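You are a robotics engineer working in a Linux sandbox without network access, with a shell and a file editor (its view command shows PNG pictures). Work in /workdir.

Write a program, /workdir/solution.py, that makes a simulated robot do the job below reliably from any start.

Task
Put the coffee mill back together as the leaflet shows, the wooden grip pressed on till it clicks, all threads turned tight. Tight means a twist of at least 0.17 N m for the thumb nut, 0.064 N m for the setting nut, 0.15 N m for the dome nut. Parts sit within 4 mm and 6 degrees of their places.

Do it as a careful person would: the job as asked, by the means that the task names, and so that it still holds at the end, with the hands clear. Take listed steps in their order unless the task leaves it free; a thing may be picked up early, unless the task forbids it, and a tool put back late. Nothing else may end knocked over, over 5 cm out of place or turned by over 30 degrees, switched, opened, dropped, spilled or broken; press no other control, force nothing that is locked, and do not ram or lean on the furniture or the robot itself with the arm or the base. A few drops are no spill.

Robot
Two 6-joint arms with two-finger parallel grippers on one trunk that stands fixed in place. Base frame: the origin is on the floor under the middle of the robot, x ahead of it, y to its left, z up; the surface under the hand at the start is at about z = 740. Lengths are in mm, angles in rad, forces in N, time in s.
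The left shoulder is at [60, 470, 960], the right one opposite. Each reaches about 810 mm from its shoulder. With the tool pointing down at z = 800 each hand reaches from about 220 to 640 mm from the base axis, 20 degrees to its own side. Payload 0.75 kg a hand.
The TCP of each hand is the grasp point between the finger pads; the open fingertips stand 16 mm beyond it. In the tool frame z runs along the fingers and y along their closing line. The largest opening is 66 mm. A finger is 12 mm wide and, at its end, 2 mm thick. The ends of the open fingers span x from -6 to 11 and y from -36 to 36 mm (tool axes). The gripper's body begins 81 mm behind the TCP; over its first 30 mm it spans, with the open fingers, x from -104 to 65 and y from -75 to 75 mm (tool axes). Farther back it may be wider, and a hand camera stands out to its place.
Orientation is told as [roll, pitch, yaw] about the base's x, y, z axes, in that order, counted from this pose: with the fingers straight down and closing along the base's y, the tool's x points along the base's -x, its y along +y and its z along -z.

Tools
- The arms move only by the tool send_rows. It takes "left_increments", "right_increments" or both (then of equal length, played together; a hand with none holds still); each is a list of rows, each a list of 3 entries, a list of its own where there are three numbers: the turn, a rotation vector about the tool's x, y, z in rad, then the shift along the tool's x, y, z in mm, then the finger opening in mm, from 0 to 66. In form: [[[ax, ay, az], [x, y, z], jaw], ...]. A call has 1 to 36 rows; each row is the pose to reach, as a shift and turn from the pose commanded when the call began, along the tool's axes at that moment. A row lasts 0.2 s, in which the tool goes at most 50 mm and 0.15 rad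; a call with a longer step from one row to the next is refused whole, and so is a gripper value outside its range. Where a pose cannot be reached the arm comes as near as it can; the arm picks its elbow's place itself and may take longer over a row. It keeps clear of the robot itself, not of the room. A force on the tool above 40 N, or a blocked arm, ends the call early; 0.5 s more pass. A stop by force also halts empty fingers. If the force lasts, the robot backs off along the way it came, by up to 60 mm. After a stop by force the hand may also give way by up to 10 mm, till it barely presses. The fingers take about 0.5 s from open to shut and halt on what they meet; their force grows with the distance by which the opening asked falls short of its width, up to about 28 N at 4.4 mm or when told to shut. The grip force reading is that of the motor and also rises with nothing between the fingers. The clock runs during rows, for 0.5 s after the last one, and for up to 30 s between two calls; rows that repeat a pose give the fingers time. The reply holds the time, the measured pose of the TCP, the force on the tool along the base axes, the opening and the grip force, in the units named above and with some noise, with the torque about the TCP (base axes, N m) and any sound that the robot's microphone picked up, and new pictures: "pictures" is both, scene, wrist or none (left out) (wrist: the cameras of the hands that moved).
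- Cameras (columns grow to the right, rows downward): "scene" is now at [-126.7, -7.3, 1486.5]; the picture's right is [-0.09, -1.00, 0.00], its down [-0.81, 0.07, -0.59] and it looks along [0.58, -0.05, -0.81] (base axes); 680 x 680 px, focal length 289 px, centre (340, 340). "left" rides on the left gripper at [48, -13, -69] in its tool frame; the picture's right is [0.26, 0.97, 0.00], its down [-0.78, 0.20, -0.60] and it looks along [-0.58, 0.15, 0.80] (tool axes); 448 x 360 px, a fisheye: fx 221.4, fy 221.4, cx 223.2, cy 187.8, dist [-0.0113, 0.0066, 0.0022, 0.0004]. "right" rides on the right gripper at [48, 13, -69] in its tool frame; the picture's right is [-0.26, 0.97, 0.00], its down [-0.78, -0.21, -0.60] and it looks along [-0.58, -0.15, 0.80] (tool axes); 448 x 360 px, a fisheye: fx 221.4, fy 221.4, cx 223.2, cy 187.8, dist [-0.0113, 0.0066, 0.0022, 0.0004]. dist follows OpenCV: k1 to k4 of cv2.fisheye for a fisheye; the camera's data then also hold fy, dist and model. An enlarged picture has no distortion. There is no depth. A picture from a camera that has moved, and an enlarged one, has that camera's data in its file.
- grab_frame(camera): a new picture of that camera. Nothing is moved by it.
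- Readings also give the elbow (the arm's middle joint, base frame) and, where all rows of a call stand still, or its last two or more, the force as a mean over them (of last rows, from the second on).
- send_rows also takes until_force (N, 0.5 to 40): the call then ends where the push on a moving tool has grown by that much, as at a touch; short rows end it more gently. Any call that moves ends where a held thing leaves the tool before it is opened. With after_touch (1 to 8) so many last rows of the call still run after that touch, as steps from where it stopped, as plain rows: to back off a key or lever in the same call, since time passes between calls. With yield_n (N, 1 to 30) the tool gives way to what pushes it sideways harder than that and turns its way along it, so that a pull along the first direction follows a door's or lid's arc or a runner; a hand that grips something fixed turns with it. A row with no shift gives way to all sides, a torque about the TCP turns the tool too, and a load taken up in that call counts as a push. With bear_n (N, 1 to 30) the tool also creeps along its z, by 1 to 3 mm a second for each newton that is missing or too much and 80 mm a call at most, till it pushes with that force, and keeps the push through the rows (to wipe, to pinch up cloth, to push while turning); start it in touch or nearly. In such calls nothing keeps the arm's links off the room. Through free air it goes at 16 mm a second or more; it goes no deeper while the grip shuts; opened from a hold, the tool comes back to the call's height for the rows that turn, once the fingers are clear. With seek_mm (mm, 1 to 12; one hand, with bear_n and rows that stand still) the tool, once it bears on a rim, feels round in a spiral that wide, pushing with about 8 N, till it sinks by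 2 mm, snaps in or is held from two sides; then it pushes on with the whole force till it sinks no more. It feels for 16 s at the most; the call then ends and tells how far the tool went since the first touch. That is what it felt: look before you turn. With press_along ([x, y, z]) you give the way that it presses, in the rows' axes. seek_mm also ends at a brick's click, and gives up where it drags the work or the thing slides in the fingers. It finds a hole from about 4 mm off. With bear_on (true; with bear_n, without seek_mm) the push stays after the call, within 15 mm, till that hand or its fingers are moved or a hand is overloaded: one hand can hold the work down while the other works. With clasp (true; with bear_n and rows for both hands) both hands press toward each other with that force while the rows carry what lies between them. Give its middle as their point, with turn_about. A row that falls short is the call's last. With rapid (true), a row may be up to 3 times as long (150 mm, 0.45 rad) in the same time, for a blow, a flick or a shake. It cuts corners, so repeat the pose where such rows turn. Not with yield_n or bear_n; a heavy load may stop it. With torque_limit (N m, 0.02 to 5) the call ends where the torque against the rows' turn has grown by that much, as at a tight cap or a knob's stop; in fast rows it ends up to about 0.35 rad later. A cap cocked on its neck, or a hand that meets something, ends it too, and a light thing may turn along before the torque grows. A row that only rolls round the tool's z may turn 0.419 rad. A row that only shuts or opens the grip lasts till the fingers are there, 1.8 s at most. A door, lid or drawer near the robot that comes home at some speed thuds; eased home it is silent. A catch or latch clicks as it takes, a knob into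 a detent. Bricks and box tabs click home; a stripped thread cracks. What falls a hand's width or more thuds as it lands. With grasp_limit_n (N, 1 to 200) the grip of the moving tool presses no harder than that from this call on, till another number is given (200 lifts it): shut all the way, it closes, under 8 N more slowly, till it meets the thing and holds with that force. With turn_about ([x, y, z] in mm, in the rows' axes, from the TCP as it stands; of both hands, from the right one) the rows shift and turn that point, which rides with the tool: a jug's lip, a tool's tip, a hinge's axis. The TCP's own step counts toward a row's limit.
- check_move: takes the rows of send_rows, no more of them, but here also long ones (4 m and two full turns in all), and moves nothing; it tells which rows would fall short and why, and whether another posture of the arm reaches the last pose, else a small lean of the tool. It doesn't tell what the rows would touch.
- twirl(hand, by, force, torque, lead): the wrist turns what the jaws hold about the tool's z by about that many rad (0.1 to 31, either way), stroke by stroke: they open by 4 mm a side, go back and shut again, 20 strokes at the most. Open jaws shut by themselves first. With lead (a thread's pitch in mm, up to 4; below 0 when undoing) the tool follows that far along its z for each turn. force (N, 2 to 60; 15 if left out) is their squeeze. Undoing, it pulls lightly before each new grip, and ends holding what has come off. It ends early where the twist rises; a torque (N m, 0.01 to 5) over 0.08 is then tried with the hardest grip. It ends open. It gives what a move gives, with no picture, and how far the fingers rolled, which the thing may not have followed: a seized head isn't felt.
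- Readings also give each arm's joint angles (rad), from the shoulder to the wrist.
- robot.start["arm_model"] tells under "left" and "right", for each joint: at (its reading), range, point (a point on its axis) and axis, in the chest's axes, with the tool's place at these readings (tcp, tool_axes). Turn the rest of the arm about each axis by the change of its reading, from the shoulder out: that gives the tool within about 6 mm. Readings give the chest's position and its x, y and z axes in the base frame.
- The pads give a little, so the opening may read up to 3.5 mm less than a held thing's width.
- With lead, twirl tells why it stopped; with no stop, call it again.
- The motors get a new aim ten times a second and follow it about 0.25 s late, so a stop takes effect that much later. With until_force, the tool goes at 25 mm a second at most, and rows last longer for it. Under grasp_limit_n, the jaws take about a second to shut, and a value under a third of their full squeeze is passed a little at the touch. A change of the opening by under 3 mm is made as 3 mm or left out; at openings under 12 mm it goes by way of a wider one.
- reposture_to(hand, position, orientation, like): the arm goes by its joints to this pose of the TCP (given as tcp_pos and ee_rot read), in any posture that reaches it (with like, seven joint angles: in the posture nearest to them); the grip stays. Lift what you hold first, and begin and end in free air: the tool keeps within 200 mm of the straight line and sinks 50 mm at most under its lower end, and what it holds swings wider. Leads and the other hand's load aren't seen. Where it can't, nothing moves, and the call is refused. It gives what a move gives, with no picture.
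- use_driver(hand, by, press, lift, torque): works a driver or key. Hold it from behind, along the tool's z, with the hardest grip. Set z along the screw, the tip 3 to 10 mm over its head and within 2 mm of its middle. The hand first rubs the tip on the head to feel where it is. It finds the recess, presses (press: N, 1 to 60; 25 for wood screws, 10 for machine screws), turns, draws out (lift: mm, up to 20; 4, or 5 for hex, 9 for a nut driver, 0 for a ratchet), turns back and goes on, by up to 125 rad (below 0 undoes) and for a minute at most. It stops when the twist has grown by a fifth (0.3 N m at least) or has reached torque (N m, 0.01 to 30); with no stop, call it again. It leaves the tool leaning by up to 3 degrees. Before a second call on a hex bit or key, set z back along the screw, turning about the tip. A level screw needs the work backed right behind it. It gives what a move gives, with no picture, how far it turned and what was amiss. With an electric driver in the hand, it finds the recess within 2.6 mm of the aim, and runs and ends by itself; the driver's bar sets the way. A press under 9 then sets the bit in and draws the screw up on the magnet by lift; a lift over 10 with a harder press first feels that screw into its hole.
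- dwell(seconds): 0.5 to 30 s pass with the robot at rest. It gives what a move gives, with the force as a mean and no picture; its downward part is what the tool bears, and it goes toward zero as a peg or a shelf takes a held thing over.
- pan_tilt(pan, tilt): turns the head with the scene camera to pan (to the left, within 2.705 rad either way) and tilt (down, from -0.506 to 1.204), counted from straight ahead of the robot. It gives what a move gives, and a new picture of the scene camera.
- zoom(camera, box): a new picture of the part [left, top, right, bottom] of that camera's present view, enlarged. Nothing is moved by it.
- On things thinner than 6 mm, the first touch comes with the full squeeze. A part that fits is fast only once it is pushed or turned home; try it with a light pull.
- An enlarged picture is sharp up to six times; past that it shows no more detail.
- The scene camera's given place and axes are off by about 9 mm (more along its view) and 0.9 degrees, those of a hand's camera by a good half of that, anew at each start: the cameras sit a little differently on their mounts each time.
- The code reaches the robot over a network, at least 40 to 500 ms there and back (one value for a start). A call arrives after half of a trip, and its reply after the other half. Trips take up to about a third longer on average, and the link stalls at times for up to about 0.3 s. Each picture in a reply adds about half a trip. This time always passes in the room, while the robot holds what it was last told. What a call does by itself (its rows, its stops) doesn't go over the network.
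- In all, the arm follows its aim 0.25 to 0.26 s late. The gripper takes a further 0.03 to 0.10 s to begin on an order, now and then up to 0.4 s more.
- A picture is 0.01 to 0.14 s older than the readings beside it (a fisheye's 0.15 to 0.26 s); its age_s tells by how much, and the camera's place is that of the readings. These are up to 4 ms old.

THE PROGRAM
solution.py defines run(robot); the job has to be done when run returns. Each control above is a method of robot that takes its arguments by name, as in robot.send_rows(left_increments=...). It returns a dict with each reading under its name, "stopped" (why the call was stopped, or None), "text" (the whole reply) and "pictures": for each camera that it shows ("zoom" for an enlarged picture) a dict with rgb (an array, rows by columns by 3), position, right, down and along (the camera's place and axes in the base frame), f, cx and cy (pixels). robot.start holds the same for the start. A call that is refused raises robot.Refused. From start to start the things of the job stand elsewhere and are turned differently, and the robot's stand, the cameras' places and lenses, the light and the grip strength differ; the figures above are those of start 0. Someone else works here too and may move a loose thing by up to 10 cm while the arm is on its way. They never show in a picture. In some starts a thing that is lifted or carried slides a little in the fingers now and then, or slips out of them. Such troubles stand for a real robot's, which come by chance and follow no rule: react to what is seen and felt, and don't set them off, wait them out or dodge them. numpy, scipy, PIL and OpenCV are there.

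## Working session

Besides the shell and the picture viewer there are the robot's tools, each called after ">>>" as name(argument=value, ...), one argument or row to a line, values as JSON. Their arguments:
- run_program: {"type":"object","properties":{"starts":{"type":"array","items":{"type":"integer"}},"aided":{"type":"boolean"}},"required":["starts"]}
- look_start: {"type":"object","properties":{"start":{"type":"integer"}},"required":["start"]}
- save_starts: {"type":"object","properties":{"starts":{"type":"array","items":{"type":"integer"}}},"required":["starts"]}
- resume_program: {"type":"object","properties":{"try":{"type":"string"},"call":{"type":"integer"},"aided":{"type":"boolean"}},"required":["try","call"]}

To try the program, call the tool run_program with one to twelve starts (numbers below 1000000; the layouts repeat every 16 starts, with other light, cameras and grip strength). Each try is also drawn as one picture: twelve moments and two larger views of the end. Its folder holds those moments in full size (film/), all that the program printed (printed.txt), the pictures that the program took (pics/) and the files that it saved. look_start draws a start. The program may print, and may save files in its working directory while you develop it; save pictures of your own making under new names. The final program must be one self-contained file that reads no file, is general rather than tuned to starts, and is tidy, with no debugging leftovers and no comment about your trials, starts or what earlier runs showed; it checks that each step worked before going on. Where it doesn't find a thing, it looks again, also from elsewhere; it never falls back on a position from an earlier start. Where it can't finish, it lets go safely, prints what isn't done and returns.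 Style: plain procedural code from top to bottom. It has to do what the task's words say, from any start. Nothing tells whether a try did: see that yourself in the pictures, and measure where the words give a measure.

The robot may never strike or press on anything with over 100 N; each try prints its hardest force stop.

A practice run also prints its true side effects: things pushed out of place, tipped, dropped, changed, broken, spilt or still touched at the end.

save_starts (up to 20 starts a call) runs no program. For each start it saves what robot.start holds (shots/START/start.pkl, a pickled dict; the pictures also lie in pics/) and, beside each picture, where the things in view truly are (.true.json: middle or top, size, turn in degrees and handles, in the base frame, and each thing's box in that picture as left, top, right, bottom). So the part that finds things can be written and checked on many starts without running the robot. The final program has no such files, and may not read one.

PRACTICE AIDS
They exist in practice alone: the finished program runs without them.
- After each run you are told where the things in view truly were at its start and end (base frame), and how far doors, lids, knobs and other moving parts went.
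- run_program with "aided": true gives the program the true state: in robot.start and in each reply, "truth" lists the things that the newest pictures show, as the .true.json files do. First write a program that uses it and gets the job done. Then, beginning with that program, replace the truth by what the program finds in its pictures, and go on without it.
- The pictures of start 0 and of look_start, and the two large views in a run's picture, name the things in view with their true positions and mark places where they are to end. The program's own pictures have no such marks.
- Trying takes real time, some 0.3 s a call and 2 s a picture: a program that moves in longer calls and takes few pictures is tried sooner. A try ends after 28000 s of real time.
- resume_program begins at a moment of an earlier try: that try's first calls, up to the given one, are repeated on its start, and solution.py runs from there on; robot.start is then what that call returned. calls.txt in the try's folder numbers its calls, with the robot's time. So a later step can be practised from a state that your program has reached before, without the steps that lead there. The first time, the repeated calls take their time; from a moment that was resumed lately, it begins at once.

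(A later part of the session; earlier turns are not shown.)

```bash
kill -- -$(cat /tmp/bash_jobs.1000/45dd23aa31cf/pid) 2>/dev/null; cd /workdir; wc src/*.py; ps aux | grep python | head; nproc
```

```text
  206  1221  8620 src/1_shapes.py
  208  1377 11687 src/2_vision.py
  141  1061  7774 src/3_find.py
  273  1415 11419 src/4_arm.py
  184  1376  9673 src/5_plan.py
  286  1795 14444 src/6_look.py
  135   774  5947 src/7_handle.py
  427  2229 18144 src/8_job.py
  148  1149  9560 src/9_dev.py
 2008 12397 97268 total
agent    10656  0.0  0.0   4320  2600 ?        S    06:47   0:00 grep python
2
```

```bash
cd /workdir; cat src/5_plan.py src/6_look.py
```

```text
# ---------------------------------------------------------------- grips and ways

FINGER_BULK = [(16, -6, 11, 0, 2), (-27, -19, 24, 0, 23), (-50, -28, 32, 5, 31), (-80, -28, 32, 6, 33)]
FINGER_PLANES = [np.unique(ConvexHull(corners).equations.round(4), axis=0) for corners in finger_slices(FINGER_BULK)]
BODY_BULK = [np.vstack([grid((-21, 21), (-75, 75), (-104, -80)), grid((-33, 33), (-25, 25), (-104, -80))]),
             grid((30, 65), (-29, 29), (-92, -65)), grid((-116, -20), (-24, 24), (-148, -96)),
             grid((-32, 32), (-32, 32), (-230, -100))]
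BODY_PLANES = [np.unique(ConvexHull(corners).equations.round(4), axis=0) for corners in BODY_BULK]
# The robot's own base plate, and a wall behind the parts that keeps the hands off the leaflet.
BOUNDS = np.vstack([grid((120, 150, 180), span(400, 8), (810, 830)),
                    [(730 + .15 * up, y, TABLE + up) for y in range(-560, -50, 12) for up in range(0, 360, 12)]])
ANY_TILT = (-90, 90)
MAKESHIFT = 200  # marks grips that will only do for moving a part on the table
WORK = dict(spot=None,  # where the mill is put together
            reserved=[],  # the room kept for it till it is there
            strays=[],  # parts that have to be looked for
            turned={})  # how far each nut has been turned


def opening_for(width):
    return min(66, max(width, 16) + 14)


def grips_of(kind):
    """The ways to hold a part: the tool's pose in the part's frame, the width held and how much worse the grip is."""
    if kind == 'hopper':  # by its sloping wall
        wall = frame([0, -37.5, 24], turn([np.radians(27), 0, 0]))
        return [(flat(yaw=around) @ wall @ aim([0, 0, 0], yaw, tilt) @ frame([-2, 0, -8]), 3, abs(tilt))
                for around in all_round(24) for yaw in (0, 180) for tilt in (0, -20, 20)]
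    spots = {  # x, y, height of the fingertips, directions of the tool, width
        'case': [(-52.9, y, z, (90, -90), 8) for y in (-12, 0, 12) for z in (66, 71)]
        + [(x, -49.7, z, (0,), 14.3) for x in (-12, 0) for z in (66, 71)],
        'board': [(x, 0, 1.5, (90, -90), 41.6) for x in (-41.2, 41.2)]
        + [(0, y, 1.5, (0, 180), 41.6) for y in (-41.2, 41.2)],
        'tray': [(-26, 0, 14, (0, 180), 56.8)],
        'ring': [(0, 0, 17, all_round(24), 52)],
        'spindle': [(0, 0, z, all_round(24), 8) for z in (82, 34)],
        'bridge': [(0, 0, -3, (90, -90), 18)],
        'thumb': [(0, 0, 2.5, all_round(12, 15), 24.1)],
        'spacer': [(0, 0, 2.5, all_round(24), 16)],
        'setting': [(0, 0, 2, all_round(10), 32.3)],
        'crank': [(0, 0, 2, (78, 90, 102, -78, -90, -102), 19.2)],
        'collar': [(0, 0, 2, all_round(24), 18)],
        'dome': [(0, 0, 2, all_round(8, 22.5), 23.3)],
        'grip': [(0, 0, 19, all_round(24), 28)]}[kind]
    grips = []
    for x, y, low, yaws, width in spots:
        for tilt in (0, 12, 24, 35, 43, 50, 56, -12, -24, -35, -43, -50) + (64, 80, 96, 115, -80) * (kind in LYING):
            height = low + 5 * np.cos(np.radians(tilt)) + 8.5 * abs(np.sin(np.radians(tilt)))
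            if abs(tilt) > 70:
                height = min(height, DOTS[kind][:, 2].max() - 4)
            pads = frame([-3 * np.sign(tilt) or -2 * (kind != 'dome'), 0, -11])
            worse = max(tilt, -1.3 * tilt) + min(abs(x), abs(y)) + MAKESHIFT * (abs(tilt) > 60 or low == 34)
            grips += [(aim([x, y, height], yaw, tilt) @ pads, width, worse) for yaw in yaws]
    if kind == 'board':
        grips += [(flat(yaw=askew) @ grip, width + .7, worse + MAKESHIFT) for grip, width, worse in grips
                  for askew in (-9, 9)]
    return grips


GRIPS = {kind: grips_of(kind) for kind in TINTS}


def obstacles(*apart_from):
    return np.vstack([BOUNDS, *WORK['reserved'], *(dots_of(name) for name in THINGS if name not in apart_from)])


def gaps(pose, opening, dots):
    """How far the dots stay from the gripper's body and from its fingers."""
    dots = apply(inv(pose), dots)
    dots = dots[(np.abs(dots - [-25, 0, -105]) < [115, 100, 145]).all(1)]
    beside = np.c_[dots[:, 0], np.abs(dots[:, 1]) - opening / 2, dots[:, 2]]
    return [min((planes[:, :3] @ near.T + planes[:, 3:]).max(0).min(initial=25) for planes in bulk)
            for near, bulk in ((dots, BODY_PLANES), (beside, FINGER_PLANES))]


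def strain(hand, pose, rise=0):
    """How awkward a pose is for the arm; infinite where it can't reach it, or rise from it."""
    angles = np.array([angles_for(hand, pose), angles_for(hand, raised(pose, rise))])
    if (angles < LOWEST).any() or (angles > HIGHEST).any():
        return np.inf
    _, shoulder, elbow, forearm, _, wrist = angles[0]
    return (1000 * max(0, shoulder - 1.34) + 60 * max(0, .75 - elbow) + 200 * max(0, .6 - angles[:, 2].min())
            + 10 * abs(forearm) + 3 * abs(wrist))


def sunk(pose, opening):
    """How far the fingertips would reach into the table."""
    return max(0, TABLE + .5 - apply(pose, grid((-2, 9), (-opening / 2, opening / 2), [16]))[:, 2].min())


def grip_costs(name, pose, hand, wanted, narrower=0):
    """For each of the wanted grips, how awkward it is with the part at this pose."""
    kind, dots, own = kind_of(name), obstacles(name), dots_of(name, pose)
    dots = dots[norm(dots[:, :2] - pose[:2, 3], axis=1) < 230]
    rise = ENTRIES[kind][1] + 8 if pose[2, 3] > TABLE + 50 else 60
    costs = np.full(len(wanted), np.inf)
    for i in np.flatnonzero(wanted):
        grip, width, _ = GRIPS[kind][i]
        cost, opening = strain(hand, pose @ grip, rise) + 100 * abs((pose @ grip)[2, 1]), opening_for(width)
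        if cost < np.inf and sunk(pose @ grip, opening) < 6:
            body, fingers = np.min([gaps(raised(pose @ grip, up), opening - narrower, dots) for up in (0, 30)], 0)
            own_body, own_fingers = gaps(pose @ grip, opening, own)
            room = min(body, fingers + 2, 2 * own_body, apply(pose @ grip, np.vstack(BODY_BULK))[:, 2].min() - TABLE)
            if room > 1.5 and own_fingers > -.5:
                costs[i] = cost + 200 / room + 60 * (own_fingers < .8)
    return costs


def plan_carry(name, start, goal, tilts=ANY_TILT):
    """The best way to take a part from start to goal: its cost, the hand, the grip, the width and the end pose."""
    kind = kind_of(name)
    grips, widths, worse = map(np.array, zip(*GRIPS[kind]))
    leans = -np.degrees(np.arcsin((goal @ grips)[:, 2, 0]))
    yaws = all_round({**SYMMETRY, **FLATS}.get(kind, 24))
    turned = np.array([flat(yaw=yaw) @ grips for yaw in yaws])
    twins = cKDTree(grips.reshape(-1, 16)).query(turned.reshape(len(yaws), -1, 16))[1]
    wanted = (leans > tilts[0] - 3) & (leans < tilts[1] + 3) & ((worse < MAKESHIFT) | (goal[2, 3] < TABLE + 50))
    plans = []
    for hand in ARMS:
        taking = grip_costs(name, start, hand, wanted)
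        leaving = grip_costs(name, goal, hand, np.isin(np.arange(len(grips)), twins[:, taking < np.inf]), 6)
        costs = taking + leaving[twins] + worse
        way, best = np.unravel_index(costs.argmin(), costs.shape)
        plans.append((costs.min(), hand, grips[best], widths[best], goal @ flat(yaw=yaws[way])))
    return min((plan for plan in plans if plan[0] < np.inf), key=lambda plan: plan[0], default=None)


def lifted(hand, angles, height):
    """The joint angles with the tool brought up to a height, and drawn in where the arm is too short for that."""
    pose = true_pose(hand, angles)
    if pose[2, 3] > height - 5:
        return angles
    for inward in range(0, 120, 10):
        angles = angles_for(hand, frame([*unit(SHOULDERS[hand][:2] - pose[:2, 3]) * inward, height - pose[2, 3]]) @ pose)
        if angles[2] > .55:
            break
    return np.clip(angles, LOWEST - .2, HIGHEST + [0, 0, 0, .2, 0, .2])


def room_along(hand, corners, dots):
    """The least room that the hand and its load have on a way, apart from near its ends."""
    arm = ARMS[hand]
    poses = [true_pose(hand, angles) for a, b in zip(corners, corners[1:])
             for angles in np.linspace(a, b, 2 + int(np.abs(b - a) @ [22, 22, 14, 7, 7, 3]))]
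    tree, room = cKDTree(dots), 25
    for pose in poses:
        here = min(gaps(pose, arm['width'] if arm['held'] else arm['jaw'], dots))
        if arm['held']:
            load = dots_of(arm['held'], pose @ inv(arm['grip']))
            load = load[::len(load) // 400 + 1]
            here = min(here, tree.query(load, distance_upper_bound=25)[0].min(), load[:, 2].min() - TABLE)
        from_end = min(norm(change_to(pose, end) * [1, 1, 1, 60, 60, 60]) for end in (poses[0], poses[-1]))
        room = min(room, here + max(0, 20 - from_end / 4))
    return room


def travel(hand, pose, speed=36):
    """Goes to a pose by the lowest way that clears everything."""
    arm = ARMS[hand]
    if arm['held'] != 'case':
        arm['bias'] = np.zeros(6)
    start, end, dots, ways = arm['goal'], angles_for(hand, pose), obstacles(arm['held'])[::3], []
    for height in np.arange(min(pose[2, 3], tool(hand)[2, 3], 1000), 1070, 30):
        corners = [start, lifted(hand, start, height), lifted(hand, end, height), end]
        ways.append((room_along(hand, corners, dots), corners))
        if ways[-1][0] > 19:
            break
    corners = max(ways, key=lambda way: way[0])[1]
    follow(hand, [angles for a, b in zip(corners, corners[1:]) if a is not b
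                  for angles in path_between(hand, a, b, speed, False)])


def park(*hands):
    for hand in hands:
        pose = aim([340, 390 * np.sign(SHOULDERS[hand][1]), 1020], 0)
        if norm(tool(hand)[:3, 3] - pose[:3, 3]) > 30 and not ARMS[hand]['barring']:
            travel(hand, pose)


def other(hand):
    return 'left' if hand == 'right' else 'right'


# ---------------------------------------------------------------- looking

SCENE = {}  # the scene camera: its given pose, its rig and its whole view


def scene_view(left, top, right, bottom):
    picture = call('zoom', camera='scene', box=[float(left), float(top), float(right), float(bottom)])['pictures']['zoom']
    return view_of(picture, SCENE['rig'], inv(SCENE['given']) @ camera_of(picture))


def table_views(down=0):
    """Three enlarged pictures that cover the work area, with the hands out of the way."""
    park(*ARMS)
    f, (cx, cy) = SCENE['view']['f'], SCENE['view']['centre']
    return [scene_view(cx + f * (side - .26), cy + f * (down - .26), cx + f * (side + .26), cy + f * (down + .26))
            for side in (-.36, 0, .36)]


def hand_view(hand, place=None, radius=0):
    """A picture of the hand's camera: whole, or enlarged round a ball at a place."""
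    arm = ARMS[hand]
    if place is None:
        picture = call('grab_frame', camera=hand)['pictures'][hand]
    else:
        lens = arm['lens']
        middle = apply(inv(tool(hand) @ arm['mount'] @ lens['mount']), place)
        half = np.clip(lens['f'] * np.arctan(radius / norm(middle)), 55, 130)
        at = np.clip(pixel(lens, middle), half + 1, lens['size'] - half - 1)
        picture = call('zoom', camera=hand, box=np.r_[at - half, at + half].tolist())['pictures']['zoom']
    screens = [(FINGERS[side], flat(y=side * reading(hand, 'width') / 2)) for side in FINGERS]
    if arm['held']:
        screens.append((SHAPES[kind_of(arm['held'])], inv(arm['grip'])))
    return view_of(picture, piece(tool(hand)), arm['mount'] @ inv(read_pose(hand)) @ camera_of(picture), screens)


def find_all():
    """Finds every part from the scene camera and gives the pictures."""
    picture = call('pan_tilt', pan=-.06, tilt=.87)['pictures']['scene']
    SCENE.update(given=camera_of(picture), rig=piece(camera_of(picture)))
    SCENE['view'] = view_of(picture, SCENE['rig'], np.eye(4))
    views = table_views()
    for good, reach in ((.5, 48), (.5, 180), (.4, 180)):
        for name in [*TINTS, 'thumb 2']:
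            for height in (10, 0) if name in ON_RESTS else (0,):
                if name not in THINGS:
                    score, pose = search(views, name, standing(name, TABLE + height, reach=reach))
                    if score > good:
                        THINGS[name] = pose
        if len(THINGS) > 3:
            adjust(views, (4, 3, 2))
        if len(THINGS) == len(SEATS):
            THINGS['rest'] = THINGS['board'] @ flat(z=-10)
            THINGS['rest 2'] = THINGS['bridge'] @ flat(-27, 0, -10)
            return [dict(view, maps=None, blur=None) for view in views]
        views = table_views(.08 if good == .5 and reach == 48 else -.04)
    raise Mishap('not found: ' + ', '.join(name for name in SEATS if name not in THINGS))


def adjust(views, reaches):
    """Fits all parts and all cameras' rigs together."""
    pieces = {name: part(name, loose_spread(name, pose, 30, 1 if name in ON_RESTS else .1))
              for name, pose in THINGS.items() if name in SEATS}
    rig = SCENE['rig']
    rig.update(piece(SCENE['given'], spread=(7, 7, 7, .6, .6, .6)), pose=rig['pose'])
    fit(views, list(pieces.values()), reaches)
    rig.update(piece(rig['pose']))
    for rest, name in (('rest', 'board'), ('rest 2', 'bridge')):
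        if rest in THINGS:
            THINGS[rest] = pieces[name]['pose'] @ inv(THINGS[name]) @ THINGS[rest]
    THINGS.update({name: thing['pose'] for name, thing in pieces.items()})


def find_mount(hand):
    """Finds how the hand's camera sits, from where it sees the fingertips."""
    arm = ARMS[hand]
    arm['lens'] = hand_view(hand)
    rig = piece(arm['lens']['mount'], spread=(5, 5, 5, .5, .5, .5))
    views, pieces = [], []
    for opening in (14, 40, 66):
        half = set_jaw(hand, opening) / 2
        call('dwell', seconds=.5)
        view = hand_view(hand, apply(tool(hand), [0, 0, -6]), 42)
        pieces.append(piece(np.eye(4), [(FINGERTIPS[side], flat(y=side * half)) for side in FINGERTIPS],
                            (.02, .02, .02, 0, 0, 0)))
        views.append(dict(view, rig=rig, mount=inv(rig['pose']) @ view['mount'], screens=(), shows=pieces[-1:]))
    shifts = grid(span(16, 1), span(16, 1), span(22, 1.4))
    scores = sum(agreement(view, *outline(view, [tips], 8)[0], shifts @ eye(view)[:3, :3])
                 for view, tips in zip(views, pieces))
    rig['pose'] = frame(-shifts[scores.argmax()]) @ rig['pose']
    fit(views, pieces, (6, 4, 3, 2))
    if rig['score'] < .4:
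        raise Mishap(f'the {hand} camera does not show the fingers where they should be')
    arm['mount'] = rig['pose'] @ inv(rig['guess'])


def solve_errors(hand, views):
    """Sets the arm's errors so that its joint readings give the poses that its camera saw."""
    usual = np.r_[np.radians([1, 1, 1.3, 2.5, 1.7, 2.5]), 8, 8, 2]

    def misses(scaled):
        return np.concatenate([scaled] + [change_to(view['rig']['pose'], true_pose(hand, view['joints'], scaled * usual))
                                          * [1.4, 1.4, 1.4, 300, 300, 300] for view in views])

    ARMS[hand]['errors'] = least_squares(misses, ARMS[hand]['errors'] / usual, loss='soft_l1', f_scale=2).x * usual


def place_view(hand, view):
    """Finds where the hand was from the parts that its picture shows, and tells whether that worked."""
    view['rig'] = piece(true_pose(hand, view['joints']), spread=(15, 15, 15, 4, 4, 4))
    pieces = [part(name, (.7, .7, 0, 0, 0, .3)) for name in SEATS]
    swivel(view, pieces)
    fit([view], pieces, (8, 6, 4, 3, 2))
    return view['rig']['score'] > .62 and view['rig']['seen'] > 120


def calibrate(scene_views):
    """Looks at the parts from several poses of each hand, to find how far its joint readings are off."""
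    shots = {}
    for hand in ARMS:
        side, views, good = np.sign(SHOULDERS[hand][1]), [], []
        for x, y, z, yaw, tilt in ((470, 140, 1000, 20, 0), (600, 190, 960, -20, 24), (570, 40, 960, 50, 30),
                                   (440, 270, 930, -10, 0), (400, 60, 930, -50, 0), (300, 10, 950, 10, -8)):
            travel(hand, aim([x, side * y, z], -side * yaw, tilt))
            if not views:
                find_mount(hand)
            views.append(dict(hand_view(hand), joints=joints(hand)))
            if place_view(hand, views[-1]):
                good.append(views[-1])
                solve_errors(hand, good)
        good += [view for view in views if view['rig']['score'] <= .62 and place_view(hand, view)]
        if len(good) < 3:
            raise Mishap(f'the {hand} camera does not show the parts where they should be')
        shots[hand] = good
        park(hand)
    for view in shots['left'] + shots['right']:
        view['rig']['spread'] *= 5
    adjust(scene_views + shots['left'] + shots['right'], (3, 2, 2))
    for hand in ARMS:
        solve_errors(hand, shots[hand])
    drift = np.mean([arm['errors'][6:] for arm in ARMS.values()], 0) * [1, 1, 0]
    for arm in ARMS.values():
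        arm['errors'][6:] -= drift
    THINGS.update({name: frame(-drift) @ pose for name, pose in THINGS.items()})
    SCENE['rig'].update(piece(frame(-drift) @ SCENE['rig']['pose']))


def close_view(hand, dots):
    middle = (dots.min(0) + dots.max(0)) / 2
    return hand_view(hand, middle, norm(dots - middle, axis=1).max() + 14)


def locate(hand, name):
    """Finds a loose part in a close picture from the hand, and tells whether it is about where it was."""
    kind, pose, view = kind_of(name), THINGS[name], close_view(hand, dots_of(name))
    thing, others = part(name, loose_spread(name, pose, 3, 2)), bystanders(pose[:3, 3], name)
    yaws = span(180 / FLATS[kind], 6) if kind in FLATS else span(3 * (kind in SYMMETRY), 1.5)
    slide(view, thing, others, grid(span(12, .6), span(12, .6), (-2, 0, 2)),
          grid([0], [0], span(16, 2) if tilt_of(pose) > 1 else yaws))
    fit([view], [thing, *others])
    if thing['score'] > .55:
        THINGS[name] = thing['pose']
    return thing['score'] > .55


def find_again(name, hand=None):
    """Looks for a loose part: under the hand if one is over it, then from the scene camera, nearby and all over."""
    near = dots_of(name).mean(0)
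    if hand:
        score, pose = search_any_way_up([hand_view(hand)], name, near, (30, 30))
        if score > .7:
            THINGS[name] = pose
            return
    for down in (0, .1, -.06):
        views = table_views(down)
        score, pose = search_any_way_up(views, name, near, (150, 150))
        if score < .7:
            score, pose = max((score, pose), search_any_way_up(views, name), key=lambda found: found[0])
        if score > .5:
            THINGS[name] = pose
            return
    raise Mishap(f'the {name} is nowhere to be seen')


def locate_load(hand):
    """Finds how the held part sits in the fingers, and gives the degrees by which it has tipped in them."""
    arm, pinch, tries = ARMS[hand], frame([3, 0, 9]), []
    kind, view = kind_of(arm['held']), close_view(hand, dots_of(arm['held'], tool(hand) @ inv(arm['grip'])))
    view.update(rig=piece(np.eye(4)), screens=view['screens'][:2])
    for wide in (False, True):
        load = piece(pinch, [(SHAPES[kind], inv(arm['grip'] @ pinch))], (2, .8, 1, *np.add((1, 3, 2), 5 * wide)))
        slide(view, load, [], grid(span(7 + 4 * wide, .5), span(1.5, .5), span(6 + 4 * wide, 1)),
              grid(span(12 * wide, 6), span(6 + 15 * wide, 3), span(16 * wide * (kind in SYMMETRY), 4)))
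        load['guess'] = frame(load['pose'][:3, 3] * [1, 0, 1])
        fit([view], [load])
        tries.append((load['score'] - .08 * wide, load['pose']))
        if load['score'] > .68:
            break
    score, pose = max(tries, key=lambda entry: entry[0])
    if score < .45:
        raise Mishap(f'the {arm["held"]} does not sit in the fingers as it should')
    before, arm['grip'] = arm['grip'], arm['grip'] @ pinch @ inv(pose)
    return tilt_of(before @ inv(arm['grip']))


def vantage(hand, pose, marks):
    """A pose near the given one from which the camera sees the marks past the fingers and their load."""
    arm = ARMS[hand]
    to_camera, load = inv(arm['mount'] @ arm['lens']['mount']), dots_of(arm['held'], inv(arm['grip']))
    fingers = [dots + [0, side * arm['width'] / 2, 0] for side, dots in FINGER_DOTS.items()]
    screens, around = cKDTree(unit(apply(to_camera, np.vstack([load, *fingers])))), cKDTree(obstacles(arm['held']))

    def cost(step):
        rays = unit(apply(to_camera @ inv(pose), marks - step))
        free = np.minimum(screens.query(rays)[0], .75 - np.arccos(rays[:, 2]))
        return strain(hand, frame(step) @ pose) + norm(step) - 1200 * np.clip(free, .05, .15).sum()

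    def room(step):
        there = frame(step) @ pose
        return min(*gaps(there, arm['width'], around.data), around.query(apply(there, load[::3]), 1, 0, 2, 13)[0].min(), 12)

    for step in sorted(grid(span(108, 9), span(108, 9), (0, 18)), key=cost):
        if min(room(step), room(step / 2)) >= room(0 * step):
            return frame(step) @ pose


def seat_of(name, yaw=None):
    """The pose in which a part belongs on the mill; a round part may have another yaw."""
    seat = THINGS['crank'] @ flat(0, -80.2, 5.3) if name == 'grip' else THINGS['case'] @ SEATS[name]
    return seat if yaw is None else seat @ flat(yaw=yaw - yaw_of(seat))


def telling_shapes(name):
    """Once the ring is in, all work is on the mill's top, and of what is under the board only the studs count."""
    if 'ring' in BUILT and name in ('case', 'tray'):
        return [SHAPES['studs']] * (name == 'case')
    return [SHAPES[kind_of(name)]]


def locate_mill(view, loose=(), shifts=grid(span(3, .3), span(3, .3), [0]), yaws=(0,), reach=15):
    """Fits the mill to a picture, as a whole and then part by part, and gives the parts' pieces.

    The mill may be off by the reach, and the loose parts by any of the shifts and yaws.
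    """
    within = {name: inv(THINGS['case']) @ THINGS[name] for name in BUILT}
    mill = piece(flat(*THINGS['case'][:2, 3], TABLE, yaw_of(THINGS['case'])),
                 [(shape, within[name]) for name in BUILT if name not in loose for shape in telling_shapes(name)],
                 (reach / 4, reach / 4, 2, .3, .3, reach / 8))
    hiding, aside, spin = [part(name) for name in loose], span(reach, .5 + reach / 75), min(reach, 45)
    slide(view, mill, hiding, grid(aside, aside, (-2, 0, 2)), grid([0], [0], span(spin - 12, spin / 10)))
    fit([view], [mill, *hiding], (5, 3))
    if mill['score'] < .4:
        raise Mishap('the mill is not where it was')
    THINGS.update({name: mill['pose'] @ within[name] for name in BUILT})
    pieces = {name: piece(THINGS[name], [(shape, np.eye(4)) for shape in telling_shapes(name)], PLAY[kind_of(name)])
              for name in BUILT}
    for name in loose:
        others = [piece(pieces[key]['pose'], pieces[key]['shapes']) for key in BUILT if key != name]
        slide(view, pieces[name], others, shifts, grid([0], [0], yaws))
    for name, thing in pieces.items():
        thing['guess'] = seat_of(name, yaw_of(thing['pose']))
    fit([view], list(pieces.values()))
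    THINGS.update({name: thing['pose'] for name, thing in pieces.items()})
    return pieces


def survey(reach=45):
    """Finds the mill, and the way that its crank points, from the scene camera."""
    park(*ARMS)
    at = pixel(SCENE['view'], apply(inv(eye(SCENE['view'])), THINGS['case'][:3, 3] + [0, 0, 110]))
    view, loose = scene_view(*at - 43 - reach / 3, *at + 43 + reach / 3), [name for name in BUILT if name == 'crank']
    pieces = locate_mill(view, loose, grid([0], [0], span(4, 2)), all_round(120), reach)
    if any(pieces[name]['score'] < .5 for name in loose):
        raise Mishap('the crank is not on the spindle')


def locate_crank(hand):
    """The crank's pose as a level hand sees it. Such a hand's readings are further off, most of all in height."""
    crank = THINGS['crank']
    view = hand_view(hand, apply(crank, [0, -50, 12]), 60)
    group = piece(crank, [(SHAPES[name], inv(crank) @ THINGS[name]) for name in BUILT[BUILT.index('setting'):]],
                  (5, 5, 5, 2, 2, 3))
    slide(view, group, [], grid(span(12, 1), span(12, 1), span(12, 1)), grid([0], [0], span(4, 2)))
    fit([view], [group])
    if group['score'] < .35:
        raise Mishap('the crank is not where it was')
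    return group['pose']
```

```bash
cd /workdir; cat src/7_handle.py
```

```text
# ---------------------------------------------------------------- taking and leaving parts

def viewing(pose):
    """The pose from which to look at what the fingers would hold; a tilted hand carries its camera lower."""
    return raised(pose, 45 - 55 * min(0, pose[2, 0]))


def take(hand, name, grip, width):
    """Grips the part over which the hand hovers."""
    arm, pose = ARMS[hand], raised(THINGS[name] @ grip, sunk(THINGS[name] @ grip, opening_for(width)))
    move_exactly(hand, raised(pose, 26))
    move(hand, raised(pose, 13), 6, settle=False)
    if glide(hand, pose, -1.2, [0, 0, 10], 2):
        trim(hand, pose)
    else:
        press(hand, 0)
    held = set_jaw(hand, 0)
    if not width - 4.5 < held < width + 2.5:
        set_jaw(hand, opening_for(width))
        move(hand, raised(pose, 45))
        raise Mishap(f'the fingers did not close on the {name} as they should')
    arm.update(held=name, grip=inv(THINGS[name]) @ pose, width=held, origin=THINGS[name])


def reach_for(hand, name, grip, width):
    """Goes to a part and grips it if it is still where it was; if not, finds it again and gives False."""
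    expected = THINGS[name]
    park(other(hand))
    ARMS[hand]['jaw'] = opening_for(max(width, 28))
    travel(hand, viewing(expected @ grip))
    if not locate(hand, name):
        find_again(name, hand)
    elif norm(THINGS[name][:3, 3] - expected[:3, 3]) < 6:
        ARMS[hand]['jaw'] = opening_for(width)
        take(hand, name, grip, width)
    return ARMS[hand]['held'] == name


def let_go(hand, rise=50):
    arm = ARMS[hand]
    press(hand, 0)
    pose = tool(hand)
    THINGS[arm['held']], arm['held'] = pose @ inv(arm['grip']), None
    set_jaw(hand, opening_for(arm['width']) - 3)
    learn_lag(hand)
    if rise:
        move(hand, raised(pose, rise), 10)


def set_down(hand, pose):
    """Puts the held part on the table or on its rest."""
    arm = ARMS[hand]
    name, goal = arm['held'], pose @ arm['grip']
    travel(hand, raised(goal, 50), 20 if name == 'case' else 30)
    learn_lag(hand)
    move_exactly(hand, raised(goal, 24))
    move(hand, raised(goal, 10), 6, settle=False)
    glide(hand, goal, 1, [0, 0, 10], 2.5, 8 if name == 'case' else 3)
    let_go(hand, (viewing(goal) - goal)[2, 3])
    THINGS[name] = aligned(THINGS[name], pose[:3, 2])
    THINGS[name][2, 3] = pose[2, 3] if pose[2, 3] > TABLE + 7 else TABLE
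    if not locate(hand, name):
        find_again(name, hand)


def in_the_way(name, pose):
    """Whether a part stands where the mill is to be built, or where the tray goes into it."""
    x, y, _ = apply(inv(WORK['spot']), dots_of(name, pose)).T
    return ((np.abs(x) < 115) & (np.abs(y) < 115) | (x < 0) & (np.abs(y) < 62) & (x > -290)).any()


def spare_spot(name, stance, goal, tilts):
    """A free place on the table to which a part can be brought, and from which it can be stood up or taken to the goal."""
    others = cKDTree(obstacles(name)[:, :2])
    footprint = DOTS[kind_of(name)][::len(DOTS[kind_of(name)]) // 150 + 1]
    lying = tilt_of(stance) > 30
    turning = lying or kind_of(name) in SYMMETRY
    spots = grid(range(260, 601, 20), span(280, 20), all_round(12) if turning else [0])
    detours = sum(weight * norm(spots[:, :2] - pose[:2, 3], axis=1)
                  + (turning and not lying) * ((spots[:, 2] - yaw_of(pose) + 180) % 360 - 180) ** 2 / 50
                  for pose, weight in ((THINGS[name], 1), (goal, 1.5)))
    spots = [flat(x, y, 0, yaw) @ stance for x, y, yaw in spots[np.argsort(detours)]]
    for room, drop in ((45, 0), (25, 0), (25, 5), (12, 5)):
        free = (raised(spot, drop) for spot in spots if norm(spot[:2, 3] - WORK['spot'][:2, 3]) > 135 + room
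                and apply(spot, footprint)[:, 1].max() < 335 - room
                and others.query(apply(spot, footprint)[:, :2], distance_upper_bound=room)[0].min() > room
                and not in_the_way(name, spot))
        good = []
        for _, spot in zip(range(80), free):
            onward = (plan_carry(name, spot, flat(*spot[:2, 3], TABLE)) if lying
                      else plan_carry(name, raised(spot, -drop), goal, tilts))
            there = onward and plan_carry(name, THINGS[name], spot)
            if there:
                good.append((there[0] + onward[0], spot))
            if len(good) == (12 if turning else 3):
                break
        if good:
            return min(good, key=lambda entry: entry[0])[1]


def put_aside(name, goal, tilts):
    """Moves a part to a better place on the table. A toppled one is stood up, or else turned so that it can be."""
    if not plan_carry(name, THINGS[name], THINGS[name]):
        raise Mishap(f'no hand can get at the {name}')
    spot = spare_spot(name, flat(z=TABLE), goal, tilts)
    if spot is None and kind_of(name) in LYING:
        spot = spare_spot(name, fallen(name)[0], goal, tilts)
    if spot is None:
        raise Mishap(f'no hand can bring the {name} to its place')
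    hand, grip, width, end = plan_carry(name, THINGS[name], spot)[1:]
    if reach_for(hand, name, grip, width):
        move(hand, raised(tool(hand), 40))
        locate_load(hand)
        set_down(hand, end)


def way_for(name, goal, tilts):
    """Plans how to bring a part to the goal; where no one grip will do, it first moves the part on the table."""
    for _ in range(7):
        plan = tilt_of(THINGS[name]) < 30 and plan_carry(name, THINGS[name], goal, tilts)
        if plan:
            return plan[1:]
        put_aside(name, goal, tilts)
    raise Mishap(f'no hand can bring the {name} to its place')


def grasp(name, goal, tilts=ANY_TILT):
    """Grips a part so that it can be brought to the goal. Gives the hand and the pose in which the part will arrive."""
    for _ in range(5):
        hand, grip, width, end = way_for(name, goal, tilts)
        if reach_for(hand, name, grip, width):
            return hand, end
    raise Mishap(f'the {name} could not be gripped')
```

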